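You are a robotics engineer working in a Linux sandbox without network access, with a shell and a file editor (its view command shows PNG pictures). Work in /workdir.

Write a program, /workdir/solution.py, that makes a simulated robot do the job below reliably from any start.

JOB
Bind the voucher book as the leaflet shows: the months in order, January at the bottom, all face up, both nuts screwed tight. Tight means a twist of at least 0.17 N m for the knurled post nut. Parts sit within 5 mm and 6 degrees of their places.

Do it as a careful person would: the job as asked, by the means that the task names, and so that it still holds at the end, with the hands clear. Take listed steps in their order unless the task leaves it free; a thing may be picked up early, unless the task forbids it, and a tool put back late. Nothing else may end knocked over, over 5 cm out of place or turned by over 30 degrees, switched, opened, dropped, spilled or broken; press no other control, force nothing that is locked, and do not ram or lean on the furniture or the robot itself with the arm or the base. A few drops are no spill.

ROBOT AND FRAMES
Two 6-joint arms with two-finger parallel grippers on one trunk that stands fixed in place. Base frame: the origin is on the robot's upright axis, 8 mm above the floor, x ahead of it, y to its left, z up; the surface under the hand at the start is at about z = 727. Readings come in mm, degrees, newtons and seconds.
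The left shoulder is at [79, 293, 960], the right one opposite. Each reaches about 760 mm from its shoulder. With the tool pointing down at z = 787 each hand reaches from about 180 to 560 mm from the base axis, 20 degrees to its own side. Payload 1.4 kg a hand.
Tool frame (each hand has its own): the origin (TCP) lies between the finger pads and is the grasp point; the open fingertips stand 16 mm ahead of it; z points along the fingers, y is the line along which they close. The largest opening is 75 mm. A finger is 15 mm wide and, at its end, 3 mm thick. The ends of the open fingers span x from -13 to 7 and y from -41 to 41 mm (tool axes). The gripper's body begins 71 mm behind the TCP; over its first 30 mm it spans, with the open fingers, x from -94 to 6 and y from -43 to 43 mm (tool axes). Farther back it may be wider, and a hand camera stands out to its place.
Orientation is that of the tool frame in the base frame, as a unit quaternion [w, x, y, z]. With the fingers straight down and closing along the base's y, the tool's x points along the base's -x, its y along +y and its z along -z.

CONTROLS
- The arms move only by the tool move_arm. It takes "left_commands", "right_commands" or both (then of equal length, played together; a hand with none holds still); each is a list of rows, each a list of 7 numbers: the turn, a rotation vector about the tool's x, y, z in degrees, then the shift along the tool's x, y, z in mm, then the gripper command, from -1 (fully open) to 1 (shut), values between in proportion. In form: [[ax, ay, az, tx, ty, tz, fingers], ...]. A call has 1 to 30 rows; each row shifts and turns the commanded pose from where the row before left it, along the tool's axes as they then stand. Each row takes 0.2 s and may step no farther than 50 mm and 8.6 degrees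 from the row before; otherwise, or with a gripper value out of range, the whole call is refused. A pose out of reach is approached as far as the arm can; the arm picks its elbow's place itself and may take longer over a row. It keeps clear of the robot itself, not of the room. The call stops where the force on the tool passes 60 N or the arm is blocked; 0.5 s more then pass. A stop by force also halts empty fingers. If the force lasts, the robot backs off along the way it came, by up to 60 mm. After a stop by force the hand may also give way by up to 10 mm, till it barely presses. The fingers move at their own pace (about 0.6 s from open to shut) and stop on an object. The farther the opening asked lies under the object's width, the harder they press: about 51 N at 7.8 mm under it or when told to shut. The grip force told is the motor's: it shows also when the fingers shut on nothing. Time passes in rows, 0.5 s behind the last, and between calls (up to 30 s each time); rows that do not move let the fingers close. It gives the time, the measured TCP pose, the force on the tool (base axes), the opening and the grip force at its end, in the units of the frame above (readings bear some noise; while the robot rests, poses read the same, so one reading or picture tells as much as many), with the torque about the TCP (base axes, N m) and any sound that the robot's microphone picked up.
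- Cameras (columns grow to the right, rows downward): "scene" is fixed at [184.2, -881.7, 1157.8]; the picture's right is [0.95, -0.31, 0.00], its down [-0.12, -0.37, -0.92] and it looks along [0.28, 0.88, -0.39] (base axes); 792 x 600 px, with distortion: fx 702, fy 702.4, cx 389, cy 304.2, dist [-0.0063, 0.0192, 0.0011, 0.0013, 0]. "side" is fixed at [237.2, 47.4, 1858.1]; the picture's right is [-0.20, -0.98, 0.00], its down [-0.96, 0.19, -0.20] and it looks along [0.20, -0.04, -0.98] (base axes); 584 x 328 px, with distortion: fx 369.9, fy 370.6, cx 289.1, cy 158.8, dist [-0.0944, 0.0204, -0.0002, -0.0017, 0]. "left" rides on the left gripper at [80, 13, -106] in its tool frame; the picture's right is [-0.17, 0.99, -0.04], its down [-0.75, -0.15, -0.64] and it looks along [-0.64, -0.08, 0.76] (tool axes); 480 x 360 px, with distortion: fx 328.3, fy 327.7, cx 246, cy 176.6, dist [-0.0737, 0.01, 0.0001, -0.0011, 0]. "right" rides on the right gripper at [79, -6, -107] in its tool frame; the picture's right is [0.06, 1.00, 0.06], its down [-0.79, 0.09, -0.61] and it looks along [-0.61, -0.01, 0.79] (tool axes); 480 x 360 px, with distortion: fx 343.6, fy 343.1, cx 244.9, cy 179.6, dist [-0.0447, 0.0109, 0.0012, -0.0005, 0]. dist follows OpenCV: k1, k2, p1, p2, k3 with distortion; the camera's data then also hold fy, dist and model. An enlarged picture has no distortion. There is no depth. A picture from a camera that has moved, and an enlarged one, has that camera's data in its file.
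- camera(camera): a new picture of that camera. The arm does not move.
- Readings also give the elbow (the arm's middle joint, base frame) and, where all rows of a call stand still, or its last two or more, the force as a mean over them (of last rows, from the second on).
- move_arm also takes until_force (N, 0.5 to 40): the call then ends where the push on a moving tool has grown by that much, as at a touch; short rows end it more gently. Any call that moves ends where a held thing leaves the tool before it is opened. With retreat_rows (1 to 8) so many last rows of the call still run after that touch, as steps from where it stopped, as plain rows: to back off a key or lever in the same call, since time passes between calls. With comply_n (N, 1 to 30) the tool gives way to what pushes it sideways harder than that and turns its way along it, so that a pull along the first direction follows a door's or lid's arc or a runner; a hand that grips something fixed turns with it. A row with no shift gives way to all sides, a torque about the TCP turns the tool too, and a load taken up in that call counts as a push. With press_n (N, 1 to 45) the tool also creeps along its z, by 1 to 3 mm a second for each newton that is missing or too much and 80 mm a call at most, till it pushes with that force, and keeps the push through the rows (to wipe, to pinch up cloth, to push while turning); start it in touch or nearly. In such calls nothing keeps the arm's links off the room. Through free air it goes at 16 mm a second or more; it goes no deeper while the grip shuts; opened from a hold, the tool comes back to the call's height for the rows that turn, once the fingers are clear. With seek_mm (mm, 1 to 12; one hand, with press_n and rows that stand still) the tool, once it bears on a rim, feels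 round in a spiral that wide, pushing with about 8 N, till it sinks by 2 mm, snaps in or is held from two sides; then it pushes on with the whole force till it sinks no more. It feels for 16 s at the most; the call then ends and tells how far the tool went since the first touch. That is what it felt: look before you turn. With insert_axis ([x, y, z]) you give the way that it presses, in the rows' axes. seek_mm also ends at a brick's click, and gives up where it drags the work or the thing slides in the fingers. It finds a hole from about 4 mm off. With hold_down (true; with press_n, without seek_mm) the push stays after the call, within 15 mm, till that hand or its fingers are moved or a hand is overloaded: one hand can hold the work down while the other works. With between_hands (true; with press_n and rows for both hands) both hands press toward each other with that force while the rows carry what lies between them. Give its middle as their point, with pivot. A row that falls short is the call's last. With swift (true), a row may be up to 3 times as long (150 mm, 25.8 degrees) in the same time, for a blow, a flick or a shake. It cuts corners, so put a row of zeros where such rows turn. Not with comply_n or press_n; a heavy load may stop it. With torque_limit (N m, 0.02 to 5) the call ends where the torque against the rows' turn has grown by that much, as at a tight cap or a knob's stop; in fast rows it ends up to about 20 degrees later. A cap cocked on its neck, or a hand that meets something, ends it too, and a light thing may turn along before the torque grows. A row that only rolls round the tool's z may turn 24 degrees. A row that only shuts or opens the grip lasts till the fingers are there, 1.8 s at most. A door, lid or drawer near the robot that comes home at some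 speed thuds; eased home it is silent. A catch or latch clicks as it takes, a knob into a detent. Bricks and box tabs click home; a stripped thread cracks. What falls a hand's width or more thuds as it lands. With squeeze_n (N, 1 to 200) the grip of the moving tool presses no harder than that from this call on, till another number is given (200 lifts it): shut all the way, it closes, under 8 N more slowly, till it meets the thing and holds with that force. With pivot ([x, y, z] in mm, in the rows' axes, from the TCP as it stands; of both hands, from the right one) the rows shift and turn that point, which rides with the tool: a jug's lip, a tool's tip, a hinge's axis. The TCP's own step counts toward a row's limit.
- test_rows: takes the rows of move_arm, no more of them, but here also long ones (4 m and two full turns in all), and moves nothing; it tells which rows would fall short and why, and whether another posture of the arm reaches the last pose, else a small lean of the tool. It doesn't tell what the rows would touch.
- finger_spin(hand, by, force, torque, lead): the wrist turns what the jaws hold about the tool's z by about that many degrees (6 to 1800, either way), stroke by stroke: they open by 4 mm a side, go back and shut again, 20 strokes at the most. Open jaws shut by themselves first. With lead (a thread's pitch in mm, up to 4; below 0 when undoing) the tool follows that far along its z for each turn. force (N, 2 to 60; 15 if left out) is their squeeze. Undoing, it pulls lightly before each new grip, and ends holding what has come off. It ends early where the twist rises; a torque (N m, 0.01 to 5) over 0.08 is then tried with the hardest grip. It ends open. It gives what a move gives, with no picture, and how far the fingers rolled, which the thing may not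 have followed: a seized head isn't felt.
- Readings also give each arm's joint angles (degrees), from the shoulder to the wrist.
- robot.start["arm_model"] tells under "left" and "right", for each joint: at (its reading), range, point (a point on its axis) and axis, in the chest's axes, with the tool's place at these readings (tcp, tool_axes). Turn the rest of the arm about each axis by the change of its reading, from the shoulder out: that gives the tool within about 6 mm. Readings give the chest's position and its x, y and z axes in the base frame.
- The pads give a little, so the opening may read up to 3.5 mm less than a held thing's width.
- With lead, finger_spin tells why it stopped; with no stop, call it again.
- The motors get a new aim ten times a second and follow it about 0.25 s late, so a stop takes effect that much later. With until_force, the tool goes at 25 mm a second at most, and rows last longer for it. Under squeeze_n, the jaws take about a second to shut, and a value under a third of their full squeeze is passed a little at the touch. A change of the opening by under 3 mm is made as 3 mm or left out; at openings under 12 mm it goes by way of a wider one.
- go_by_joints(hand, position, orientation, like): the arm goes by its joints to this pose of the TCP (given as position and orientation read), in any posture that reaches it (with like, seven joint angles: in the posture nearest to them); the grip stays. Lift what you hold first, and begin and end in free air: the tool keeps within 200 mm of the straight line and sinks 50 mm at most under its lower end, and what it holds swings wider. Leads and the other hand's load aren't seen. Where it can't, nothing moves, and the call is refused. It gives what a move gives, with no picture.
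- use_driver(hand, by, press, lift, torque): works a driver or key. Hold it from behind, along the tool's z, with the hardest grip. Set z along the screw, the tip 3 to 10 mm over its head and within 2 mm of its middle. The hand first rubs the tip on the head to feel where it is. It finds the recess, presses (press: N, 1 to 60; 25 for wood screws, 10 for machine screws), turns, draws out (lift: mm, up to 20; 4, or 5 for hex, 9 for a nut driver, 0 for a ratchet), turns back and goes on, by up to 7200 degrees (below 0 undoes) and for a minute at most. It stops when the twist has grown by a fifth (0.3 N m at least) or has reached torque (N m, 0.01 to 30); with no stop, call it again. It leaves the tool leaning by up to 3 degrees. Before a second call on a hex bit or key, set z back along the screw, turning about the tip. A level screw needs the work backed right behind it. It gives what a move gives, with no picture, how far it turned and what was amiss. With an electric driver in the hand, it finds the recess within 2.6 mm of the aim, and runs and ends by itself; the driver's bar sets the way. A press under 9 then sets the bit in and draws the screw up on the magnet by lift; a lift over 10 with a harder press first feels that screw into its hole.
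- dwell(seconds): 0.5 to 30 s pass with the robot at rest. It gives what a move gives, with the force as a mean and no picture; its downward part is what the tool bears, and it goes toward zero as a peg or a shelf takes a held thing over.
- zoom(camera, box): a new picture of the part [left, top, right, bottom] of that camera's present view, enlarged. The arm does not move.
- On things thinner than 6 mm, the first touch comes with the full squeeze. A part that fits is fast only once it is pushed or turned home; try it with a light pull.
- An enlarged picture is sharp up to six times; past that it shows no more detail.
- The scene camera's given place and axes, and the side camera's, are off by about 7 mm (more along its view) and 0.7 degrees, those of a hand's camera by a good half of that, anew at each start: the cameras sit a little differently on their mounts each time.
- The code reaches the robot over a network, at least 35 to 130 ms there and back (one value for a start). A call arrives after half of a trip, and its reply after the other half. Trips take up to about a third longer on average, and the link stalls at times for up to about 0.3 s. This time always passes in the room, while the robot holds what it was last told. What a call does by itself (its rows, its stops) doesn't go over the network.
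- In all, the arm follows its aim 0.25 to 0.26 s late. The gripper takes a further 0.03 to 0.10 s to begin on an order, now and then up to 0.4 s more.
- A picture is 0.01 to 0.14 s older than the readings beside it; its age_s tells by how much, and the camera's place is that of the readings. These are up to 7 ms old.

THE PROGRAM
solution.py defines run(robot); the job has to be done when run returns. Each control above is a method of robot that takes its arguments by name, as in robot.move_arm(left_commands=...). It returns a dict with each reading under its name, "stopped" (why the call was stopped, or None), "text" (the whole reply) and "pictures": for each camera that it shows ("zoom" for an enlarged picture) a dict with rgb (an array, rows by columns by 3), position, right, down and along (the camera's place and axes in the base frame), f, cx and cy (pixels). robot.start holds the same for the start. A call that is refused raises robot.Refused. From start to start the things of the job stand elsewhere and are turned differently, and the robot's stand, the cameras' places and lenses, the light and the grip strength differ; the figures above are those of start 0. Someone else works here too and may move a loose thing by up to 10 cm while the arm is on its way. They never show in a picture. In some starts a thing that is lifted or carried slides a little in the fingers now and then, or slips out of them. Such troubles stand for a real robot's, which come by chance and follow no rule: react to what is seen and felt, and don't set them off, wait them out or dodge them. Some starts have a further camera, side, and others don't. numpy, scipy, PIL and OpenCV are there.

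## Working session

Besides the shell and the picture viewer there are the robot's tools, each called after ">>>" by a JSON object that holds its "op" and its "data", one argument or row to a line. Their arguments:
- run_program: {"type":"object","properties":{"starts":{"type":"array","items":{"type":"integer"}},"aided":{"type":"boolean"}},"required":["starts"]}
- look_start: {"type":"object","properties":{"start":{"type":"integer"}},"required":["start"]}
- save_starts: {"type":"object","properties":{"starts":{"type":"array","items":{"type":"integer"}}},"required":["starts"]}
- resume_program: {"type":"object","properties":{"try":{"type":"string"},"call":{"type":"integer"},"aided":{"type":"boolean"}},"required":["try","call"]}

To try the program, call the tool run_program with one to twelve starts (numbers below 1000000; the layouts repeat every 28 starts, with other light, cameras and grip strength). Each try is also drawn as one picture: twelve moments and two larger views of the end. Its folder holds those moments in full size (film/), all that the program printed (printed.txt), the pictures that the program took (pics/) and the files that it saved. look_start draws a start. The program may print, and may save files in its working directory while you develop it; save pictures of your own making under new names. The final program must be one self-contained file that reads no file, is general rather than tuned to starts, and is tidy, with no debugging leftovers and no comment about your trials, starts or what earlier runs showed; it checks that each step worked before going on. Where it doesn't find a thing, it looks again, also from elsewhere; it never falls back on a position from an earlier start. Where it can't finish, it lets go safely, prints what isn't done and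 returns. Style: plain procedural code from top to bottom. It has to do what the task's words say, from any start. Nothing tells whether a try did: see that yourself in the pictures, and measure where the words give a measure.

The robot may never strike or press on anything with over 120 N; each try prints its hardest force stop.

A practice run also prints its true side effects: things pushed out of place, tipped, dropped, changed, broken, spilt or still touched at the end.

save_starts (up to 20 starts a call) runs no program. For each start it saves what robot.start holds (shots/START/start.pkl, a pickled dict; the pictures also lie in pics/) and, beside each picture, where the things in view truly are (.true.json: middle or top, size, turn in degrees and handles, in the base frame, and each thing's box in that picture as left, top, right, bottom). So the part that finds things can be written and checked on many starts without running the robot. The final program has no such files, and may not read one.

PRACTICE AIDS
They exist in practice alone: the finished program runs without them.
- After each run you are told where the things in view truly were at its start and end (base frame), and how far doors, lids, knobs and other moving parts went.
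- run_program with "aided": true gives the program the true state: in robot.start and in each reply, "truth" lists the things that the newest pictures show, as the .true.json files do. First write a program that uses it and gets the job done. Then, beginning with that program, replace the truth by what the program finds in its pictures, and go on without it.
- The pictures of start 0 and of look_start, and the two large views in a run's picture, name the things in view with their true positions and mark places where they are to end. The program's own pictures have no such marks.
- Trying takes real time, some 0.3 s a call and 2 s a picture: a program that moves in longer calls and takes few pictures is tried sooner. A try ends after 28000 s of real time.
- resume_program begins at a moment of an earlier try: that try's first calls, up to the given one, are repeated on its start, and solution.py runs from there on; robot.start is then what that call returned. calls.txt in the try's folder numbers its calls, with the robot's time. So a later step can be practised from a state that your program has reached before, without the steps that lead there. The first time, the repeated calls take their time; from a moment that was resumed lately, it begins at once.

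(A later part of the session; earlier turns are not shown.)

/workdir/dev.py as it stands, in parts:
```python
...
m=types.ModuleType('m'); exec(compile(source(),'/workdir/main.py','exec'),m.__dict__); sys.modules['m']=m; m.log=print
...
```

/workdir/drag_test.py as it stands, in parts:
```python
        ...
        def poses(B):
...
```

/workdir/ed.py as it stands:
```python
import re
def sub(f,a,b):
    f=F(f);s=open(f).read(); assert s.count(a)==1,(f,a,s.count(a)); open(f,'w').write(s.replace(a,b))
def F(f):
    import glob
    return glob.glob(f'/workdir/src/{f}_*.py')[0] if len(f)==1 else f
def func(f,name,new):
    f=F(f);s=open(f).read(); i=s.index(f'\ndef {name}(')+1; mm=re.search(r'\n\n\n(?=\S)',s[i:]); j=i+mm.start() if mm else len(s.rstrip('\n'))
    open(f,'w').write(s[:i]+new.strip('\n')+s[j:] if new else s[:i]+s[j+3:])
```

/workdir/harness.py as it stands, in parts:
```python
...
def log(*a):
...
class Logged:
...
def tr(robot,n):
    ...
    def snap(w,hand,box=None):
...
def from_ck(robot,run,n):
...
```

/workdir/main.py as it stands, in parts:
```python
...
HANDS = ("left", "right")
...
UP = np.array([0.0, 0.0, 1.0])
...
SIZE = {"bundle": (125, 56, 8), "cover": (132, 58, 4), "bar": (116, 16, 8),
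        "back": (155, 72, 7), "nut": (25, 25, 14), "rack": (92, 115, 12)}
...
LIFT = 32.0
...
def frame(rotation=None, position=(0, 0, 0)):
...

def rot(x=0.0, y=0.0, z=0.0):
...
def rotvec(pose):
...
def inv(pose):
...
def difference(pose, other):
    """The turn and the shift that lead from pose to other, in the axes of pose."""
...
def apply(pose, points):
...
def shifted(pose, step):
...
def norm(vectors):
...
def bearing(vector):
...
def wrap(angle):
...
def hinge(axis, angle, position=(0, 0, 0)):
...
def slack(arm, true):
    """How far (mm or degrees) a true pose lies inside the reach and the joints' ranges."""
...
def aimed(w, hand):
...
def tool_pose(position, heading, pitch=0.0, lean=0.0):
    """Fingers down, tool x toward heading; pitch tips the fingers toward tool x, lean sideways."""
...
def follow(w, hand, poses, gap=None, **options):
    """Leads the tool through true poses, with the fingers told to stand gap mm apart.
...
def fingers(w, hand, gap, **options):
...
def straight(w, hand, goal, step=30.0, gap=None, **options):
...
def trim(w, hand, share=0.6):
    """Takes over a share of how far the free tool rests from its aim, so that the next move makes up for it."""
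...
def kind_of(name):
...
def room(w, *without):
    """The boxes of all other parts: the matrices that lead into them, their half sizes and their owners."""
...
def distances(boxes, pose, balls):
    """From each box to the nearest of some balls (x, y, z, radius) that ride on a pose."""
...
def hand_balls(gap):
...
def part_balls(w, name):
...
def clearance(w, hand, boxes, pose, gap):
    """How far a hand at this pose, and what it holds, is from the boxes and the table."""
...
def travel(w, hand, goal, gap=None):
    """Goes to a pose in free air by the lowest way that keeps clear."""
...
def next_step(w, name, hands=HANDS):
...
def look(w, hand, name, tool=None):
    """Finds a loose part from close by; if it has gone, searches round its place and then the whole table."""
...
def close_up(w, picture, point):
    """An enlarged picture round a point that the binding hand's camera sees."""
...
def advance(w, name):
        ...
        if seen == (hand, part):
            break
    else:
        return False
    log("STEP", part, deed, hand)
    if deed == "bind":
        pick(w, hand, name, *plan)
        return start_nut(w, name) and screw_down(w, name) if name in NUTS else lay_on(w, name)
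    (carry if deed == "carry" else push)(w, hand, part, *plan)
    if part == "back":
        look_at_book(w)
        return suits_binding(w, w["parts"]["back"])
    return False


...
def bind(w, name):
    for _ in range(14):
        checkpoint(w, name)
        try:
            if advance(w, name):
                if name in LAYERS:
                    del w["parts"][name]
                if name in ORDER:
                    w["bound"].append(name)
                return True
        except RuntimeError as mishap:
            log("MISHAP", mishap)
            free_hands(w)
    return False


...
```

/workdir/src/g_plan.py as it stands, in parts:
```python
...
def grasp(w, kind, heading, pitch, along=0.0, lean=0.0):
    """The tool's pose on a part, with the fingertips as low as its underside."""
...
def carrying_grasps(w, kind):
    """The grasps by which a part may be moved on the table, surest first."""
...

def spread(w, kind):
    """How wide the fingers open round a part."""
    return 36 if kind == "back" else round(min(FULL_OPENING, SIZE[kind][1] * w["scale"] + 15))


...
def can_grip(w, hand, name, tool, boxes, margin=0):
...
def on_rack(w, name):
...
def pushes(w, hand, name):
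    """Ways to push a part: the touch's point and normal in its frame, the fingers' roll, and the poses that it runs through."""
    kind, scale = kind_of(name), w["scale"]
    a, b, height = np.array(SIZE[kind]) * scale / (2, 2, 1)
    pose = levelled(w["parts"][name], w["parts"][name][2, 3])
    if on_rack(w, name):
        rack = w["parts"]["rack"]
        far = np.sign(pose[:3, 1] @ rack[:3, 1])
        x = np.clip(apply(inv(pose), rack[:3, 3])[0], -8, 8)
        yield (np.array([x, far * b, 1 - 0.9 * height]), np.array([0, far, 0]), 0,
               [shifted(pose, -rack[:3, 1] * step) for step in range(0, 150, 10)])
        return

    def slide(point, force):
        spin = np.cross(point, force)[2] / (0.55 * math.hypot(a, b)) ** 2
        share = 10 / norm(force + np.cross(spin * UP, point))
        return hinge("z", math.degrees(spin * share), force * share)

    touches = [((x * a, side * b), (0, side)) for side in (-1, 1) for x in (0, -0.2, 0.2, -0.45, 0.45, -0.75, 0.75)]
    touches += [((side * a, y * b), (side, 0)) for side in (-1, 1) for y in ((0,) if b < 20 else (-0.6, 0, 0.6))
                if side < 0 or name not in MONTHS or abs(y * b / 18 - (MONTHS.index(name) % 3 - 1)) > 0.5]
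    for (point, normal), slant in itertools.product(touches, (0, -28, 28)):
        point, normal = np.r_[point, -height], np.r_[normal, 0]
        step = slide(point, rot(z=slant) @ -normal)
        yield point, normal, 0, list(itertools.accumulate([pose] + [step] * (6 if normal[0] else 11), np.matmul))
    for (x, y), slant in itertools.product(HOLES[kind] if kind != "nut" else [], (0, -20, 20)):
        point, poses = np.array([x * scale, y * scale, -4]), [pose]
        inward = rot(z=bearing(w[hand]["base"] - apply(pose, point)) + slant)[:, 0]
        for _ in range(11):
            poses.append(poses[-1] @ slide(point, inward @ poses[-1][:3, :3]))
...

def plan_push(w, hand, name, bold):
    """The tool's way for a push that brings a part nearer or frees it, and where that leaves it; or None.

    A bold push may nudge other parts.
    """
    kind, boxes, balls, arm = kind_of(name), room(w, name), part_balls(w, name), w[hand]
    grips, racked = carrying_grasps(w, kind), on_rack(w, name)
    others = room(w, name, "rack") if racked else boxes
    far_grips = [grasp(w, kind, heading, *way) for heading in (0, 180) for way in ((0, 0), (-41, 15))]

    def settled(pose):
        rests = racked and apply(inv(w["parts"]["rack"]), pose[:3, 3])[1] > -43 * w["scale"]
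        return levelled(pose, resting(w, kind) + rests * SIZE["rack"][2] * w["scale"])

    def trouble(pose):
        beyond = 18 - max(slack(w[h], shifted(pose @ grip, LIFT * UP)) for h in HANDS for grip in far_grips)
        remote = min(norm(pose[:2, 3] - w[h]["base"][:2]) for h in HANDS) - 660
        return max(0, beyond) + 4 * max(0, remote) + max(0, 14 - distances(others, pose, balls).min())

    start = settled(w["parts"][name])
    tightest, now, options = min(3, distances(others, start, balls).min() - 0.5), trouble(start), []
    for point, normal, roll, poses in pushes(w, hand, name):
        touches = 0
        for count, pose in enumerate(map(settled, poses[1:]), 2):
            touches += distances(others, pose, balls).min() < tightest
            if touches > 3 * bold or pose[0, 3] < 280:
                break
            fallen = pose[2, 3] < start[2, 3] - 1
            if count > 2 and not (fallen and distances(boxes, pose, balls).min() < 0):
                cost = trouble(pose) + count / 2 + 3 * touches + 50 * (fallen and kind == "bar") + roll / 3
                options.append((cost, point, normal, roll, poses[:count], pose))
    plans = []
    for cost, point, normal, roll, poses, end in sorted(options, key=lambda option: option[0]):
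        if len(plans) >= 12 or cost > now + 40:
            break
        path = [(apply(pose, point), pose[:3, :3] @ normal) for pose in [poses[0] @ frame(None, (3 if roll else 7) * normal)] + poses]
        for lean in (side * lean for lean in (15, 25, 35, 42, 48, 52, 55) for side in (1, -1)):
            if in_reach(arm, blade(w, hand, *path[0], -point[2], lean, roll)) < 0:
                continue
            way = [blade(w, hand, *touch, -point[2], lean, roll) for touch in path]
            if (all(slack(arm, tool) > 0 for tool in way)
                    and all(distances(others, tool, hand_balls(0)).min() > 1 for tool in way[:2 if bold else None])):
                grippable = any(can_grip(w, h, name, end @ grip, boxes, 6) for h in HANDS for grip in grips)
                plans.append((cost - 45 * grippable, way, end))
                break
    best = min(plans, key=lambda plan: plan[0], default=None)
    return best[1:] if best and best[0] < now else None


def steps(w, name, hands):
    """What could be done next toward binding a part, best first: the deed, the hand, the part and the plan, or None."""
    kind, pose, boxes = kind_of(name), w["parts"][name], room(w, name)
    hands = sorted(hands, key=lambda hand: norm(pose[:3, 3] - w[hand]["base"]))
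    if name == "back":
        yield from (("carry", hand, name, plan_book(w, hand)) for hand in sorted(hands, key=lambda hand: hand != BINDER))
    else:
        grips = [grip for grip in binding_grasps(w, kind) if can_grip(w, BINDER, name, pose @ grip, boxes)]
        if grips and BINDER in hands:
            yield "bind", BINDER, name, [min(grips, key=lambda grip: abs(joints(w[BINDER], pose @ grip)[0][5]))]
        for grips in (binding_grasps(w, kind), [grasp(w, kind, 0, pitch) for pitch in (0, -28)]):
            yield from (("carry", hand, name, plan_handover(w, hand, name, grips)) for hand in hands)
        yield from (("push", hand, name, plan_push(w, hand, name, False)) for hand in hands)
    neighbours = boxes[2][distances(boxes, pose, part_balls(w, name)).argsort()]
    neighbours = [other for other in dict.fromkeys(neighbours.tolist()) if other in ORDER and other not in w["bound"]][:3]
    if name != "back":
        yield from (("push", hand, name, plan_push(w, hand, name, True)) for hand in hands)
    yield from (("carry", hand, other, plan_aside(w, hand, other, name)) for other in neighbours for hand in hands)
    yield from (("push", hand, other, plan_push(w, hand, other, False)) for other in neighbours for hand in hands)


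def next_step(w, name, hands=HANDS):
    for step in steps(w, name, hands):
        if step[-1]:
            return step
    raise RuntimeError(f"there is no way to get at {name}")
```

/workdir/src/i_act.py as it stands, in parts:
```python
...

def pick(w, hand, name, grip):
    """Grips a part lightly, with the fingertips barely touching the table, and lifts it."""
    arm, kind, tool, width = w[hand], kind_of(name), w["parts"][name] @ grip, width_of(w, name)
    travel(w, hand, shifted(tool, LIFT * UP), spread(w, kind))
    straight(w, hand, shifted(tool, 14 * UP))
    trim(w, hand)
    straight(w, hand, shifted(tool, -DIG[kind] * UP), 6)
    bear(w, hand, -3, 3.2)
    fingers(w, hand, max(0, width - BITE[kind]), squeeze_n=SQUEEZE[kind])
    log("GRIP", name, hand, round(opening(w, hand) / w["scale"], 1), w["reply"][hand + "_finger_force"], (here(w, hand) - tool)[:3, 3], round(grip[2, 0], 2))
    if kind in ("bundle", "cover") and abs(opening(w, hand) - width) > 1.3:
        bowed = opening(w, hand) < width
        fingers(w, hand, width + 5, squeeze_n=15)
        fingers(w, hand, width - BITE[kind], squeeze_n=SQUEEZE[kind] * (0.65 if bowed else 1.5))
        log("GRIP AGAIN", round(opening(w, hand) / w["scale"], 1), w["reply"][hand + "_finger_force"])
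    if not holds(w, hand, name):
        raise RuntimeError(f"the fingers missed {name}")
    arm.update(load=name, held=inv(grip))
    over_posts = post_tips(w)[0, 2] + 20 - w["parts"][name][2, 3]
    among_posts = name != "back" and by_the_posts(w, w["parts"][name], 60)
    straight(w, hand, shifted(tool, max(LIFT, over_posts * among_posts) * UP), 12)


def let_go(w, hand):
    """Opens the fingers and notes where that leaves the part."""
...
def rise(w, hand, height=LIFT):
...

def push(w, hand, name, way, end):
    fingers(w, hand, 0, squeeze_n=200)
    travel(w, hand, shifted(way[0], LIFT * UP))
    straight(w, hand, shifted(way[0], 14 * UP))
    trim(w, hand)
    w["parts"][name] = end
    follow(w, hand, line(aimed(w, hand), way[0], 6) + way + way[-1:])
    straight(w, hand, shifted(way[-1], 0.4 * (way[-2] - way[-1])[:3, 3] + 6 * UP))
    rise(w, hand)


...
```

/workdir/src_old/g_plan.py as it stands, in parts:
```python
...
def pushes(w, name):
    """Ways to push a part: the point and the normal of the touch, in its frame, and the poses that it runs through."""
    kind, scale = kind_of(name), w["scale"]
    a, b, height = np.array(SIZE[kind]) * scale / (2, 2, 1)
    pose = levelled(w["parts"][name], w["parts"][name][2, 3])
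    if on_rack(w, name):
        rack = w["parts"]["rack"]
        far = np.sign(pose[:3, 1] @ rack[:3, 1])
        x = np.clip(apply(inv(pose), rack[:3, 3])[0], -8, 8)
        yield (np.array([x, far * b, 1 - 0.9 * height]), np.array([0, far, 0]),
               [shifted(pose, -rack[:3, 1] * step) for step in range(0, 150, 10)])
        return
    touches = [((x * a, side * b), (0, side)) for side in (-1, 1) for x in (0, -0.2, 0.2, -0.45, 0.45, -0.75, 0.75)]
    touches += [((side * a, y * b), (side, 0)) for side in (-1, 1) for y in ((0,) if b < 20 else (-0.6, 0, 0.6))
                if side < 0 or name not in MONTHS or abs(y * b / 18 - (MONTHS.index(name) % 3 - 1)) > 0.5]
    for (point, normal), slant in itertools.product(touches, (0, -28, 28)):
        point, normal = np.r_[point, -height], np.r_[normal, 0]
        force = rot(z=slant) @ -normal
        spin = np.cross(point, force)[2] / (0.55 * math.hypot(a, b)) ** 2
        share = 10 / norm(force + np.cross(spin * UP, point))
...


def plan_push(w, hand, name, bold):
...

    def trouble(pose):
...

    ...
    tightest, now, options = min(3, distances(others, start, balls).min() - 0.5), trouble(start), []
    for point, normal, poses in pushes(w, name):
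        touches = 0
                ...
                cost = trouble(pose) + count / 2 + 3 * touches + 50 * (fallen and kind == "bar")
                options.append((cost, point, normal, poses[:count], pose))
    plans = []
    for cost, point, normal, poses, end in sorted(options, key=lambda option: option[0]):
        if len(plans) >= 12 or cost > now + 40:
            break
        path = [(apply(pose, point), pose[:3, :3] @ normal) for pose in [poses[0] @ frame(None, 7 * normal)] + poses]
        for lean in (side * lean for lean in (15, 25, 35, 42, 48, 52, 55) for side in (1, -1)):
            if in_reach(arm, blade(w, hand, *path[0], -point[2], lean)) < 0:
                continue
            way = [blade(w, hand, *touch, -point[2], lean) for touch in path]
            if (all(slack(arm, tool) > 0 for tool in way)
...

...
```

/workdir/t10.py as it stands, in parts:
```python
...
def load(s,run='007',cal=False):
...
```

```bash
cd /workdir && cat dev.py | head -70; cat t25.py; cat > t40.py <<'E'
from dev import *
import json
for s in range(20):
    st=pickle.load(open(f'shots/{s}/start.pkl','rb'))
    T={}
    for f in glob.glob(f'shots/{s}/pics/*.true.json'):
        j=json.load(open(f))
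        for t in (j if isinstance(j,list) else j['things']): T[t['name']]=t
    bases=[np.array(st['arm_model'][h]['point'][0][:2]) for h in m.HANDS]
    o=[]
    for n,t in T.items():
        if 'centre' not in t: continue
        c=np.array(t['centre'][:2]);k=np.argmin([m.norm(c-b) for b in bases]);R=m.norm(c-bases[k])
        if R>675: o.append(f"{n.split()[0] if 'bundle' in n else n.split()[-1]} R={R:.0f} rel={m.wrap(t['yaw']-m.bearing(c-bases[k])):.0f}")
    print(s,'; '.join(o))
E
python t40.py
```

```text
import os; os.environ["OPENBLAS_NUM_THREADS"]="1"
import pickle,glob,json,time,sys,os,re
import numpy as np, cv2
np.set_printoptions(precision=2,suppress=True,linewidth=200)
def source(): return ''.join(open(f).read() for f in sorted(glob.glob('/workdir/src/*.py'))).rstrip()+'\n'
import types,linecache
linecache.cache['/workdir/main.py']=(0,None,source().splitlines(True),'/workdir/main.py')
m=types.ModuleType('m'); exec(compile(source(),'/workdir/main.py','exec'),m.__dict__); sys.modules['m']=m; m.log=print
from mont import mont
def things(L):
    T={}
    for t in L:
        n=t['name'].split()[0].capitalize() if 'bundle' in t['name'] else t['name'].split()[-1]
        b='bundle' in t['name']
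        c=np.array([*t['centre'][:2],t['foot_top_z'][1] if n!='back' else t['foot_top_z'][0]+6])-b*m.rot(z=t['yaw'])@[6,0,0]
        T[n]=m.frame(m.rot(z=t['yaw']),c)
        if n=='back': T['scale']=(t['size'][0]+t['size'][2])/279; T['table']=t['foot_top_z'][0]
    return T
def truth(s): return things([t for f in glob.glob(f'/workdir/shots/{s}/pics/*.true.json') for t in json.load(open(f))['things']])
def draw(p,items=(),k=1):
    im=cv2.resize(p['rgb'],None,fx=k,fy=k,interpolation=cv2.INTER_CUBIC)
    for kind,scale,T,col in items:
        P=m.outline(kind)[0]*scale if isinstance(kind,str) else np.array(kind,float)*scale
        for u in m.project(p,m.apply(T,P)): cv2.circle(im,tuple(((np.clip((u+.5)*k-.5,-99,9999))*16).round().astype(int).tolist()),12,col,-1,cv2.LINE_AA,4)
    return im
def ortho(pics,T,xr,yr,k=1):
    U,V=np.meshgrid(np.arange(xr[0],xr[1],1/k),-np.arange(-yr[1],-yr[0],1/k)); G=m.apply(T,np.stack([U,V,0*U],-1));a=0;b=1e-30
    for p in pics:
        uv=m.project(p,G);wt=(m.sample(p['free'],uv)/m.norm(G-p['camera'][:3,3])**8)[...,None];a=a+wt*m.sample(p['rgb'],uv);b=b+wt
    return (a/b).astype(np.uint8)
def slim(p): return {k:v for k,v in p.items() if k not in('tone','free')}
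def fat(p,w=None):
    p['tone']=np.log(p['rgb'].astype(np.float32)+40)*1.15
    if w: m.register(w,p)
    return p
class Fake:
    def __init__(s,st): s.start=st
cv2.setNumThreads(1)
if __name__=='__main__': open('/workdir/main.py','w').write(source())
from dev import *
from m import *
cks=sorted(int(re.findall(r'ck(\d+)',f)[0]) for f in glob.glob('runs/023_start16/ck*'))
for c in cks[-15:]:
    w=pickle.load(open(f'runs/023_start16/ck{c}.pkl','rb'));t=time.time();P=w['parts']['February']
    d,h,n,pl=next_step(w,'February');b=w[h]['base'][:2]
    print(c,P[:2,3],round(bearing(P[:3,0])),round(norm(P[:2,3]-b)),norm(apply(P,np.array([(-40,18,0),(40,18,0)])*w['scale'])[:,:2]-b),d,h,n,pl[1][:2,3],round(bearing(pl[1][:3,0])),joints(w[h],pl[0][0])[0].round() if d=='push' else '',pl[0][0][2,:3] if d=='push' else '',round(time.time()-t,1))
0 february R=724 rel=-118; bar R=709 rel=-62
1 
2 bar R=691 rel=-74
3 may R=693 rel=-73
4 
5 may R=694 rel=-76
6 february R=738 rel=-123; bar R=695 rel=-132
7 bar R=685 rel=118
8 february R=682 rel=-71
9 may R=692 rel=-71
10 
11 
12 bar R=677 rel=-55
13 bar R=696 rel=-74
14 
15 may R=716 rel=-98
16 february R=737 rel=-89
17 february R=678 rel=-103
18 bar R=679 rel=125
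19 february R=722 rel=-91
```

```bash
cd /workdir && cat > t41.py <<'E'
from dev import *
from m import *
cks=sorted(int(re.findall(r'ck(\d+)',f)[0]) for f in glob.glob('runs/030_start16/ck*'))
L=open('runs/030_start16/log.txt').read()
prev=None
for c in cks[:-1]:
    w=pickle.load(open(f'runs/030_start16/ck{c}.pkl','rb'));P=w['parts']['February']
    blk=L.split(f'CK {c} ')[1].split('CK ')[0]
    for s in re.findall(r'SEEN February \S+ \[(.*?)\]',blk):
        d=np.array(s.split(),float);P=P@frame(rot(*d[:3]),d[3:])
    if prev is not None: print('      actual',difference(prev,P)[2:5].round())
    prev=P;w['parts']['February']=P
    d,h,n,pl=next_step(w,'February');b=w[h]['base'][:2]
    print(c,'R',round(norm(P[:2,3]-b)),'rel',round(wrap(bearing(P[:3,0])-bearing(P[:2,3]-b))),'tip',apply(inv(P)@pl[0][1],(1,0,16)).round(),'->',apply(inv(P)@pl[0][-1],(1,0,16)).round(),'plan',difference(P,pl[1])[2:5].round(),flush=True)
E
python t41.py
```

```text
128 R 726 rel -89 tip [-68.   2.  -5.] -> [-24. -46.  -6.] plan [37. 29. -7.]
      actual [21. 25. -4.]
138 R 723 rel -66 tip [-67. -15.  -7.] -> [-29. -53.  -5.] plan [33. 17. -5.]
      actual [1. 3. 3.]
148 R 727 rel -65 tip [-67. -15.  -8.] -> [-29. -53.  -6.] plan [33. 17. -5.]
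      actual [24. 19. -1.]
158 R 734 rel -40 tip [-44.  41.  -6.] -> [-48. -26.  -6.] plan [ 43.   7. -21.]
      actual [ 14.   2. -15.]
168 R 726 rel -25 tip [ 14. -40.  -5.] -> [  4. -21.  -5.] plan [-2. -9. 18.]
      actual [-2. -1.  5.]
178 R 727 rel -28 tip [-44.  37.  -6.] -> [-45.  16.  -6.] plan [13.  6. -9.]
      actual [ 6.  3. -6.]
188 R 727 rel -21 tip [-44.  36.  -6.] -> [-45.  15.  -6.] plan [13.  6. -9.]
      actual [ 8.  2. -7.]
198 R 727 rel -13 tip [-43.  35.  -7.] -> [-53.  16.  -7.] plan [15. -3. -6.]
      actual [ 7. -3. -7.]
208 R 723 rel -5 tip [-10.  34.  -6.] -> [-15.  14.  -6.] plan [  9.   1. -18.]
      actual [ 12.   4. -14.]
218 R 726 rel 8 tip [-11. -48.  -5.] -> [-17. -26.  -5.] plan [-9.  1. 18.]
      actual [-3.  2.  7.]
228 R 727 rel 4 tip [-35.  21.  -1.] -> [-63.  32.  -1.] plan [  1. -28.  12.]
      actual [ 1. -4.  6.]
237 R 723 rel 5 tip [  2. -47.  -5.] -> [ 2. 34. -5.] plan [ 0. -0. 80.]
      actual [-6. -1. 60.]
245 R 719 rel -5 tip [-36.  21.  -1.] -> [-105.   30.   -2.] plan [ 10. -67.  15.]
      actual [  2. -12.   1.]
258 R 708 rel -3 tip [-35.  21.  -2.] -> [-94.  31.  -2.] plan [  8. -57.  16.]
```

```bash
cd /workdir && python - <<'E'
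from ed import *
sub('g','''def spread(w, kind):''','''def dragging_grasps(w, kind):
    """The grasps at the very end of a part, by which it may be drawn along the table."""
    ways = [] if kind in ("nut", "back") else [(-35, 16), (-41, 10), (-45, 6), (-48, 5)]
    return [grasp(w, kind, heading, pitch, SIZE[kind][0] / 2 - inset) for pitch, inset in ways for heading in (0, 180)]


def spread(w, kind):''')
func('g','blade','''def plan_drag(w, hand, name):
    """A grasp and a spot for drawing a far part nearer; or None."""
    pose, boxes, balls = w["parts"][name], room(w, name), part_balls(w, name)
    inward, tightest = w[hand]["base"] - pose[:3, 3], min(4, distances(boxes, pose, balls).min() - 0.5)
    grips = [grip for grip in dragging_grasps(w, kind_of(name)) if can_grip(w, hand, name, pose @ grip, boxes)]
    if not grips or on_rack(w, name):
        return None

    def free(spot):
        return distances(boxes, spot, balls).min() > tightest and can_grip(w, hand, name, spot @ grips[0], boxes)

    ways = [[shifted(pose, length * rot(z=bearing(inward) + slant)[:, 0]) for length in range(10, int(norm(inward[:2])) - 610, 10)]
            for slant in (0, -20, 20)]
    way = max((list(itertools.takewhile(free, way)) for way in ways), key=len)
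    return (grips[0], way[-1]) if len(way) >= 3 else None


def blade(w, hand, point, normal, depth, lean):
    """The pose at which the shut fingers, leaning outward, touch an upright face at a point of its foot."""
    side = 1 if lean > 0 else -1
    pose = tool_pose(point, bearing(point - w[hand]["base"]) - 90 * side, 0, lean) @ frame(None, (0, -3 * side, -16))
    balls = hand_balls(0)
    centres = apply(pose, balls[:, :3]) - point
    low = centres[:, 2] - balls[:, 3] < depth
    return shifted(pose, -normal * (centres[low] @ normal - balls[low, 3]).min())
''')
sub('g',"in its frame, the fingers' roll, and the poses","in its frame, and the poses")
sub('g',"np.array([0, far, 0]), 0,\n","np.array([0, far, 0]),\n")
sub('g','''
    def slide(point, force):
        spin = np.cross(point, force)[2] / (0.55 * math.hypot(a, b)) ** 2
        share = 10 / norm(force + np.cross(spin * UP, point))
        return hinge("z", math.degrees(spin * share), force * share)

''','')
s=open('src/g_plan.py').read()
a=s.index('    for (point, normal), slant in itertools.product(touches');b=s.index('def plan_push')
s=s[:a]+'''    for (point, normal), slant in itertools.product(touches, (0, -24, 24)):
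        point, normal = np.r_[point, -height], np.r_[normal, 0]
        force = rot(z=slant) @ -normal
        spin = np.cross(point, force)[2] / (0.55 * math.hypot(a, b)) ** 2
        share = 10 / norm(force + np.cross(spin * UP, point))
        step = hinge("z", math.degrees(spin * share), force * share)
        yield point, normal, list(itertools.accumulate([pose] + [step] * (7 if normal[0] else 11), np.matmul))


'''+s[b:]
open('src/g_plan.py','w').write(s)
sub('g','''    grips, racked = carrying_grasps(w, kind), on_rack(w, name)
''','''    racked = on_rack(w, name)
    grips, drags = carrying_grasps(w, kind), [] if racked else dragging_grasps(w, kind)
''')
sub('g','''        return max(0, beyond) + 4 * max(0, remote) + max(0, 14''','''        return max(0, beyond) + max(0, remote) + max(0, 14''')
sub('g','for point, normal, roll, poses in pushes','for point, normal, poses in pushes')
sub('g',''' + roll / 3
                options.append((cost, point, normal, roll, poses[:count], pose))''','''
                options.append((cost, point, normal, poses[:count], pose))''')
sub('g','for cost, point, normal, roll, poses, end in','for cost, point, normal, poses, end in')
sub('g','(3 if roll else 7) * normal','7 * normal')
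sub('g','*path[0], -point[2], lean, roll)','*path[0], -point[2], lean)')
sub('g','*touch, -point[2], lean, roll)','*touch, -point[2], lean)')
sub('g','''                grippable = any(can_grip(w, h, name, end @ grip, boxes, 6) for h in HANDS for grip in grips)
                plans.append((cost - 45 * grippable, way, end))''','''                carried, dragged = (any(can_grip(w, h, name, end @ grip, boxes, 6) for h in HANDS for grip in some)
                                    for some in (grips, drags))
                plans.append((cost - max(45 * carried, 20 * dragged), way, end))''')
sub('g','best[0] < now else None','best[0] < now - 4 else None')
sub('g','''        yield from (("push", hand, name, plan_push(w, hand, name, False)) for hand in hands)
''','''        yield from (("drag", hand, name, plan_drag(w, hand, name)) for hand in hands)
        yield from (("push", hand, name, plan_push(w, hand, name, bold)) for bold in (False, True) for hand in hands)
''')
sub('g','''    if name != "back":
        yield from (("push", hand, name, plan_push(w, hand, name, True)) for hand in hands)
''','')
sub('g','''plan_push(w, hand, other, False)) for other in neighbours for hand in hands)
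''','''plan_push(w, hand, other, False)) for other in neighbours for hand in hands)
    yield "look", hands[0], name, [pose]
''')
func('g','next_step','''def next_step(w, name, hands=HANDS):
    return next(step for step in steps(w, name, hands) if step[-1])
''')
# acting
s=open('src/i_act.py').read()
s=s.replace('''def pick(w, hand, name, grip):
    """Grips a part lightly, with the fingertips barely touching the table, and lifts it."""''','''def take(w, hand, name, grip):
    """Grips a part lightly, with the fingertips barely touching the table."""''')
s=s.replace('''    arm.update(load=name, held=inv(grip))
    over_posts''','''    arm.update(load=name, held=inv(grip))


def pick(w, hand, name, grip):
    take(w, hand, name, grip)
    over_posts''')
s=s.replace('shifted(tool, max(LIFT, over_posts * among_posts) * UP)','shifted(w["parts"][name] @ grip, max(LIFT, over_posts * among_posts) * UP)')
s=s.replace('''def push(w, hand''','''def drag(w, hand, name, grip, spot):
    take(w, hand, name, grip)
    straight(w, hand, shifted(spot @ grip, 3 * UP), 10)
    let_go(w, hand)
    rise(w, hand)


def push(w, hand''')
s=s.replace('''way[0], 6) + way + way[-1:])
''','''way[0], 6) + way)
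    trim(w, hand, 0.8)
    follow(w, hand, way[-1:])
''')
open('src/i_act.py','w').write(s)
sub('j','''    (carry if deed == "carry" else push)(w, hand, part, *plan)''','''    if deed == "look":
        raise RuntimeError(f"there is no way to get at {name}")
    {"carry": carry, "drag": drag, "push": push}[deed](w, hand, part, *plan)''')
sub('j','for _ in range(14):','for _ in range(18):')
E
python dev.py; sed -n '/^def pushes/,/^def steps/p' src/g_plan.py | head -40; cat sim.py
```

```text
def pushes(w, hand, name):
    """Ways to push a part: the touch's point and normal in its frame, and the poses that it runs through."""
    kind, scale = kind_of(name), w["scale"]
    a, b, height = np.array(SIZE[kind]) * scale / (2, 2, 1)
    pose = levelled(w["parts"][name], w["parts"][name][2, 3])
    if on_rack(w, name):
        rack = w["parts"]["rack"]
        far = np.sign(pose[:3, 1] @ rack[:3, 1])
        x = np.clip(apply(inv(pose), rack[:3, 3])[0], -8, 8)
        yield (np.array([x, far * b, 1 - 0.9 * height]), np.array([0, far, 0]),
               [shifted(pose, -rack[:3, 1] * step) for step in range(0, 150, 10)])
        return
    touches = [((x * a, side * b), (0, side)) for side in (-1, 1) for x in (0, -0.2, 0.2, -0.45, 0.45, -0.75, 0.75)]
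    touches += [((side * a, y * b), (side, 0)) for side in (-1, 1) for y in ((0,) if b < 20 else (-0.6, 0, 0.6))
                if side < 0 or name not in MONTHS or abs(y * b / 18 - (MONTHS.index(name) % 3 - 1)) > 0.5]
    for (point, normal), slant in itertools.product(touches, (0, -24, 24)):
        point, normal = np.r_[point, -height], np.r_[normal, 0]
        force = rot(z=slant) @ -normal
        spin = np.cross(point, force)[2] / (0.55 * math.hypot(a, b)) ** 2
        share = 10 / norm(force + np.cross(spin * UP, point))
        step = hinge("z", math.degrees(spin * share), force * share)
        yield point, normal, list(itertools.accumulate([pose] + [step] * (7 if normal[0] else 11), np.matmul))


def plan_push(w, hand, name, bold):
    """The tool's way for a push that brings a part nearer or frees it, and where that leaves it; or None.

    A bold push may nudge other parts.
    """
    kind, boxes, balls, arm = kind_of(name), room(w, name), part_balls(w, name), w[hand]
    racked = on_rack(w, name)
    grips, drags = carrying_grasps(w, kind), [] if racked else dragging_grasps(w, kind)
    others = room(w, name, "rack") if racked else boxes
    far_grips = [grasp(w, kind, heading, *way) for heading in (0, 180) for way in ((0, 0), (-41, 15))]

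    def settled(pose):
        rests = racked and apply(inv(w["parts"]["rack"]), pose[:3, 3])[1] > -43 * w["scale"]
        return levelled(pose, resting(w, kind) + rests * SIZE["rack"][2] * w["scale"])

    def trouble(pose):
from dev import *
from m import *
def world(s):
    T=truth(s);st=pickle.load(open(f'shots/{s}/start.pkl','rb'));w=begin(Fake(st));w['table']=T['table'];w['scale']=T['scale']
    P=w['parts']={n:T[n] for n in MONTHS+('cover','bar','back')};P['first nut']=T['nut'];P['second nut']=shifted(T['nut'],(20,-55,0));P['rack']=rack_under(w,P)
    return w
if __name__=='__main__':
  for s in map(int,sys.argv[1:]):
    w=world(s);P=w['parts'];t=time.time();out=[]
    for n in ('back',)+MONTHS+('cover','bar')+NUTS:
        if os.environ.get('ONLY') and n[:3] not in os.environ['ONLY']+'bac': del P[n];continue
        o=n[:3]+('^' if on_rack(w,n) else '')+':'
        for it in range(9):
            if n=='back':
                for h in HANDS:
                    st=plan_book(w,h)
                    if st: st=('carry',h,st);break
            else: st=next_step(w,n)
            if st: h=st[1];st=st[::2]
            if not st: o+=f'FAIL{min(norm((P[n][:3,3]-w[h]["base"])[:2]) for h in HANDS):.0f}';del P[n];break
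            if st[0]=='bind': del P[n];w['bound'].append(n);break
            E=st[1][1];o+=h[0]+st[0][0].upper()
            if st[0]=='push': o+=f"{len(st[1][0])-2}/{rotvec(inv(P[n])@E)[2]:.0f}>{norm((E[:3,3]-w[h]['base'])[:2]):.0f} "
            P[n]=E
            if n=='back': o+=f"{E[0,3]:.0f},{E[1,3]:.0f},{bearing(E[:3,0]):.0f}";break
        if o[-1]!=':' and o[3:]!=':rC': out.append(o)
    print(s,round(time.time()-t),' '.join(out),flush=True)
```

```bash
cd /workdir && python - <<'E'
s=open('sim.py').read()
a=s.index("        for it in range(9):");b=s.index("        if o[-1]!=':'")
s=s[:a]+'''        for it in range(12):
            d,h,part,pl=next_step(w,n)
            if d=='look' or it==11: o+=f'FAIL{min(norm((P[n][:3,3]-w[h]["base"])[:2]) for h in HANDS):.0f}';P.pop(n) if n!='back' else 0;break
            if d=='bind': del P[n];w['bound'].append(n);break
            E=pl[1];o+=h[0]+d[0].upper()+(f'({part[:3]})' if part!=n else '')
            if d!='carry': o+=f"{norm((E-P[part])[:3,3]):.0f}/{rotvec(inv(P[part])@E)[2]:.0f}>{norm((E[:3,3]-w[h]['base'])[:2]):.0f} "
            P[part]=E
            if part=='back': o+=f"{E[0,3]:.0f},{E[1,3]:.0f},{bearing(E[:3,0]):.0f}";break
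'''+s[b:]
open('sim.py','w').write(s)
E
(python sim.py 16 6 0 19 15 1 2 3 4 5 7 8 9 10 11 12 13 14 17 18 > sim.out 2>&1 &) ; ./R 023_start16 128 February
```

```text
(no output)
```

>>> {"op": "resume_program", "data": {
  "try": "023_start16",
  "call": 128
}}

```text
start 16: the program ran to its end; ended at 721 s after 201 calls; force stops 0; side effects: none; picture: runs/036_start16/film.png
truly, at the start (base frame, mm): voucher book back middle [516.0, -92.0, 791.0], turned -94.0 degrees; january receipt bundle middle [481.0, -271.0, 734.0], turned -100.0 degrees; february receipt bundle middle [784.0, 162.0, 734.0], turned -100.0 degrees; march receipt bundle middle [257.0, -397.0, 734.0], turned -96.0 degrees; april receipt bundle middle [572.0, 98.0, 734.0], turned -116.0 degrees; may receipt bundle middle [538.0, -490.0, 734.0], turned -111.0 degrees; june receipt bundle middle [404.0, 309.0, 734.0], turned -73.0 degrees; july receipt bundle middle [339.0, -236.0, 734.0], turned -91.0 degrees; august receipt bundle middle [670.0, 80.0, 734.0], turned -104.0 degrees; september receipt bundle middle [401.0, 111.0, 734.0], turned -109.0 degrees; october receipt bundle middle [365.0, -449.0, 734.0], turned -125.0 degrees; november receipt bundle middle [542.0, 287.0, 734.0], turned -105.0 degrees; december receipt bundle middle [616.0, -239.0, 734.0], turned -113.0 degrees; voucher book cover middle [614.0, -65.0, 744.0], turned -102.0 degrees; clamp bar middle [681.0, -68.0, 746.0], turned -95.0 degrees; knurled post nut middle [449.0, -73.0, 737.0], turned -125.0 degrees
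truly, at the end (base frame, mm): voucher book back middle [336.0, 168.0, 791.0], turned -122.0 degrees; january receipt bundle middle [340.0, 169.0, 741.0], turned -122.0 degrees; february receipt bundle middle [341.0, 168.0, 749.0], turned -122.0 degrees; march receipt bundle middle [257.0, -397.0, 734.0], turned -96.0 degrees; april receipt bundle middle [526.0, 135.0, 734.0], turned -108.0 degrees; may receipt bundle middle [538.0, -490.0, 734.0], turned -111.0 degrees; june receipt bundle middle [404.0, 309.0, 734.0], turned -73.0 degrees; july receipt bundle middle [339.0, -236.0, 734.0], turned -91.0 degrees; august receipt bundle middle [670.0, 80.0, 734.0], turned -104.0 degrees; september receipt bundle middle [401.0, 111.0, 734.0], turned -109.0 degrees; october receipt bundle middle [365.0, -449.0, 734.0], turned -125.0 degrees; november receipt bundle middle [542.0, 287.0, 734.0], turned -105.0 degrees; december receipt bundle middle [616.0, -239.0, 734.0], turned -113.0 degrees; voucher book cover middle [614.0, -65.0, 744.0], turned -102.0 degrees; clamp bar middle [681.0, -68.0, 746.0], turned -95.0 degrees; knurled post nut middle [449.0, -73.0, 737.0], turned -125.0 degrees
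```

```bash
cd /workdir && ./S; cat sim.out
```

```text
CK 128 February 0
SEEN February 0.95 [-0.82 -0.18 -0.11 -0.28 4.16 0.33]
STEP February push left
CK 139 February 21
SEEN February 0.8 [2.99 1.46 -27.52 -6.61 6.31 -1.74]
STEP February push left
CK 150 February 40
SEEN February 0.95 [0.06 1.09 -8.06 3.02 0.38 -2.59]
STEP February push left
CK 161 February 61
SEEN February 0.95 [-0.03 1. -23.34 0.31 5.91 -2.87]
STEP February push left
CK 172 February 82
SEEN February 0.96 [0.03 0.92 -3.31 -1.57 -0.41 -2.52]
SEEN April 0.91 [-0.82 0.58 0.63 0.45 -1.25 3.94]
STEP April carry right
GRIP April right 55.7 4.2 [-1.01 2.32 -0.47] -0.66
CK 190 February 118
SEEN February 0.96 [-0.11 -0.29 0.26 0.45 3.44 1.11]
STEP February push left
CK 203 February 139
SEEN February 0.85 [1.47 -0.74 -5.01 -0.26 -1.2 -1.16]
STEP February push left
CK 214 February 157
SEEN February 0.92 [0.2 0.86 -19.01 13.71 -16.21 -2.99]
STEP February push left
CK 225 February 174
SEEN February 0.98 [0.32 0.38 -8.68 6.51 -3.69 -4.03]
STEP February push left
CK 236 February 192
SEEN February 0.94 [0.09 0.87 10.05 7.33 -4.11 -3.42]
STEP February push left
CK 247 February 209
SEEN February 0.98 [0.32 0.59 -3.44 4.69 1.24 -4.34]
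STEP February push left
CK 258 February 226
SEEN February 0.79 [0.51 -0.61 10.29 2.75 -5.61 -4.92]
STEP February push left
CK 269 February 244
SEEN February 0.96 [-0.03 0.96 1.9 8.79 -7.67 -3.19]
STEP February drag left
GRIP February left 55.4 7.0 [2.06 -0.98 -0.95] -0.74
CK 280 February 258
SEEN February 0.91 [0.05 0.95 0.98 8.56 3.53 -1.62]
STEP February drag left
GRIP February left 55.4 7.3 [-0.25 -0.53 -2.45] -0.71
CK 290 February 271
SEEN February 0.97 [0.22 1.06 -0.43 8.86 4.8 -1.54]
STEP February carry left
GRIP February left 56.0 4.0 [0.6 -0.2 -2.35] -0.66
CK 302 February 295
SEEN February 0.99 [-0.01 0.11 -2.03 -9.73 -1.56 2.83]
STEP February bind left
GRIP February left 55.7 6.7 [1.33 0. 0.39] 0.42
HELD 0.95 [0.23 0.81 1.18 0.76 0.34 -1.24]
HELD 0.94 [-0.11 -0.05 0.06 -0.04 -0.03 -0.02]
TIPS [0.64 1.44 0.32 0.32] [0.66 0.82] 81.2
OVER [-0.5 0.09 3.6 -0.47 0.07 3.95]
HELD 0.98 [0.18 0.24 -0.05 0.02 0.05 0.01]
DOWN [0.06 -1.13 -5.4 -0.4 -0.86 -5.08]
HELD 0.96 [0.32 0.04 -0.04 -0.02 -0.01 0.08]
DEEP [-0.05 -0.11 -13.77 -0.37 0.08 -13.25]
SEEN February 0.92 [0.02 -0.09 -0.46 0.84 0.02 0.48]
HEIGHTS [0.44 0.56]
CK 329 end 337
16 16 bac:lC322,210,-90 Feb:lP26/45>736 lP8/13>739 lP13/29>730 lP50/0>731 lD120/0>611 lC Aug:lP42/40>606 lC Nov:lC cov^:rC bar^:rP80/0>597 rC
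6 57 bac:lC328,240,-105 Feb:lP23/-36>751 lP10/-21>746 lC(Apr)lC(Apr)lC(Apr)lC(Apr)lC(Apr)lC(Apr)lC(Apr)lC(Apr)lC(Apr)FAIL746 Aug:lP35/32>585 lC Nov:lP35/-32>575 lC Dec:rP14/-13>549 rC cov^:rP71/0>596 rC bar^:rP90/0>628 rC
0 34 bac:lC292,60,-120 Feb:lP23/-38>735 lP20/-30>724 lP36/17>708 lP10/-15>703 lP44/-22>694 lP17/10>693 lClC May:rP10/-21>568 rC Aug:lP28/26>581  Nov:lP28/-26>573 lC Dec:rP28/-26>588 rC cov^:lP71/0>599 lC bar^:lP141/0>594 rC
19 12 bac:lC340,300,-120 Feb:lP26/-46>721 lP19/-45>707 lD50/0>661 lC Aug:lP42/-41>624 lC Nov:lC cov^:rC bar^:rC
15 9 bac:lC298,90,-105 Jan:lC Feb:lP18/-8>556 lC May:rP26/-44>719 rP25/-38>702 rP70/-0>672 rC Aug:lC Oct:rP27/-12>537 rC Dec:lP27/12>610 lC cov^:lC bar^:lP70/0>533 
1 10 bac:lC292,60,-105 Feb:lP24/39>643 lP43/18>623 lC May:rP24/-39>598 rC Aug:lP21/21>555  Sep:lC Nov:lC Dec:rP28/28>563 rC cov^:lP71/0>533 lC bar^:lP80/0>581 lC
2 54 bac:lC292,60,-120 Jan:rCrC Feb:lP16/-36>603 lC Mar:rCrC Aug:lP21/20>579  cov^:rC bar^:lP80/0>611 rC
3 7 bac:lC292,60,-105 Jan:lC Feb:lC May:rP46/57>657 rC Jul:lC Sep:lC Dec:lP28/27>627 lC cov^:lC bar^:lP70/0>508 
4 9 bac:lC310,150,-120 Feb:lP28/-28>634 lC May:rP16/-38>594 rC Aug:lP10/16>558  Nov:lC Dec:rP35/-35>592 rC cov^:lP61/0>517 lC bar^:lC
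5 10 bac:lC453,240,-75 Jan:lC Feb:lC May:rP26/45>697 rP110/0>651 rC Aug:lC Sep:lC Nov:lC Dec:lP26/14>631 lC bar^:lC
7 11 bac:lC304,120,-120 Feb:lP42/40>616 lC May:rP11/19>622 rC Aug:lP14/13>548  Nov:lC Dec:rP42/-40>616 rC cov^:lP71/0>539 lC bar^:lP90/0>601 lC
8 30 bac:lC292,60,-120 Feb:lP49/44>633 lC Mar:lC Aug:lP28/-25>569 lC Dec:rP14/-13>587 rC cov^:lP71/0>535 lC bar^:lP80/0>583 lC
9 10 bac:lC328,240,-105 Jan:rP10/-15>586 rC Feb:lP28/-27>607 lC May:rP30/73>663 rC Aug:lP44/23>558  Dec:rP42/-40>629 rC cov^:lC bar^:lP50/0>597 lC
10 25 bac:lC292,60,-105 Feb:lP27/-12>612 lC May:rP25/57>613 rC Aug:lP35/18>548  Sep:lC Nov:lC Dec:rP42/39>593 rC cov^:lP71/0>524 lC bar^:lP80/0>578 lC
11 10 bac:lC384,270,-75 Feb:lP35/-18>562 lC May:rP38/77>656 rC Aug:lP35/18>539  Sep:lC Nov:lC Dec:rP35/-33>581 rC cov^:lP81/0>536 lC bar^:lP141/0>535 
12 11 bac:lC298,90,-105 Feb:lP49/43>618 lC May:rP42/36>592 rC Aug:lP44/-21>568 lC Nov:lC Dec:rP14/-12>573 rC cov^:lP71/0>571 lC bar^:lP80/0>612 lC
13 10 bac:lC328,240,-105 Feb:lP33/-76>660 lC May:rP10/-21>597 rC Aug:lP28/25>582  Nov:lC Dec:rP7/-14>604 rC cov^:lP71/0>560 rC bar^:lP140/0>557 lC
14 10 bac:lC328,240,-105 Jan:rP10/-16>582 rC Feb:lP42/-41>606 lC May:rP26/-46>660 rC Aug:lP21/21>547  Oct:rP14/14>538 rC Nov:lC Dec:rP35/-34>614 rC cov^:lC bar^:lP80/0>563 
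```

```bash
cd /workdir && cat > solution.py <<'F'
import sys; sys.path.insert(0,'/workdir')
from harness import *
def hook(w,hand,point,lean,roll):
    side = 1 if lean > 0 else -1
    pose = m.tool_pose(point, m.bearing(point - w[hand]["base"]) - 90 * side, 0, lean)
    return pose @ m.hinge("z", side * roll) @ m.frame(None, (-6.5, -2.5 * side, -15.5))
def run(robot):
    w=from_ck(robot,'036_start16',161);H='left';name='February';arm=w[H]
    for k,(sg,roll,deep) in enumerate(((1,33,13),(-1,33,13),(1,22,13),(-1,22,13))):
        m.look(w,H,name)
        pose=w['parts'][name];log('POSE',pose[:3,3],m.bearing(pose[:3,0]),m.norm(pose[:2,3]-arm['base'][:2]))
        pt=min(m.apply(pose,np.array([(-40,18,0),(40,18,0)])*w['scale']),key=lambda p:m.norm(p-arm['base']))
        inward=(arm['base']-pt)*(1,1,0);log('R',m.norm(inward));inward/=m.norm(inward)
        opts=[hook(w,H,pt-3*inward,lean*sg,roll) for lean in (25,35,42,48,52,56)]
        log([round(m.slack(arm,t),1) for t in opts],[round(m.clearance(w,H,m.room(w,name),m.shifted(t,10*m.UP),0),1) for t in opts])
        t=next((t for t in opts if m.slack(arm,t)>3),opts[-1])
        m.fingers(w,H,0,squeeze_n=200)
        m.travel(w,H,m.shifted(t,25*m.UP))
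        m.straight(w,H,m.shifted(t,8*m.UP));m.trim(w,H)
        m.straight(w,H,m.shifted(t,-deep*m.UP),6)
        p=m.snap(w,H);m.close_up(w,p,pt)
        m.straight(w,H,m.shifted(m.aimed(w,H),24*inward),4)
        p=m.snap(w,H);m.close_up(w,p,pt+20*inward)
        m.straight(w,H,m.shifted(m.aimed(w,H),(deep+20)*m.UP),8)
        w['parts'][name]=m.shifted(pose,10*inward)
    m.look(w,H,name)
    pose=w['parts'][name];log('POSE',pose[:3,3],m.bearing(pose[:3,0]),m.norm(pose[:2,3]-arm['base'][:2]),tr(w['robot'],name))
F
```

```text
(no output)
```

>>> {"op": "resume_program", "data": {
  "try": "036_start16",
  "call": 161
}}

```text
start 16: the program ran to its end; ended at 409 s after 54 calls; force stops 0; side effects: none; picture: runs/037_start16/film.png
truly, at the start (base frame, mm): voucher book back middle [516.0, -92.0, 791.0], turned -94.0 degrees; january receipt bundle middle [481.0, -271.0, 734.0], turned -100.0 degrees; february receipt bundle middle [784.0, 162.0, 734.0], turned -100.0 degrees; march receipt bundle middle [257.0, -397.0, 734.0], turned -96.0 degrees; april receipt bundle middle [572.0, 98.0, 734.0], turned -116.0 degrees; may receipt bundle middle [538.0, -490.0, 734.0], turned -111.0 degrees; june receipt bundle middle [404.0, 309.0, 734.0], turned -73.0 degrees; july receipt bundle middle [339.0, -236.0, 734.0], turned -91.0 degrees; august receipt bundle middle [670.0, 80.0, 734.0], turned -104.0 degrees; september receipt bundle middle [401.0, 111.0, 734.0], turned -109.0 degrees; october receipt bundle middle [365.0, -449.0, 734.0], turned -125.0 degrees; november receipt bundle middle [542.0, 287.0, 734.0], turned -105.0 degrees; december receipt bundle middle [616.0, -239.0, 734.0], turned -113.0 degrees; voucher book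 cover middle [614.0, -65.0, 744.0], turned -102.0 degrees; clamp bar middle [681.0, -68.0, 746.0], turned -95.0 degrees; knurled post nut middle [449.0, -73.0, 737.0], turned -125.0 degrees
truly, at the end (base frame, mm): voucher book back middle [336.0, 168.0, 791.0], turned -122.0 degrees; january receipt bundle middle [340.0, 169.0, 741.0], turned -122.0 degrees; february receipt bundle middle [761.0, 126.0, 734.0], turned -31.0 degrees; march receipt bundle middle [257.0, -397.0, 734.0], turned -96.0 degrees; april receipt bundle middle [572.0, 98.0, 734.0], turned -116.0 degrees; may receipt bundle middle [538.0, -490.0, 734.0], turned -111.0 degrees; june receipt bundle middle [404.0, 309.0, 734.0], turned -73.0 degrees; july receipt bundle middle [339.0, -236.0, 734.0], turned -91.0 degrees; august receipt bundle middle [661.0, 81.0, 734.0], turned -92.0 degrees; september receipt bundle middle [401.0, 111.0, 734.0], turned -109.0 degrees; october receipt bundle middle [365.0, -449.0, 734.0], turned -125.0 degrees; november receipt bundle middle [542.0, 287.0, 734.0], turned -105.0 degrees; december receipt bundle middle [616.0, -239.0, 734.0], turned -113.0 degrees; voucher book cover middle [614.0, -65.0, 744.0], turned -102.0 degrees; clamp bar middle [681.0, -68.0, 746.0], turned -95.0 degrees; knurled post nut middle [449.0, -73.0, 737.0], turned -125.0 degrees
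```

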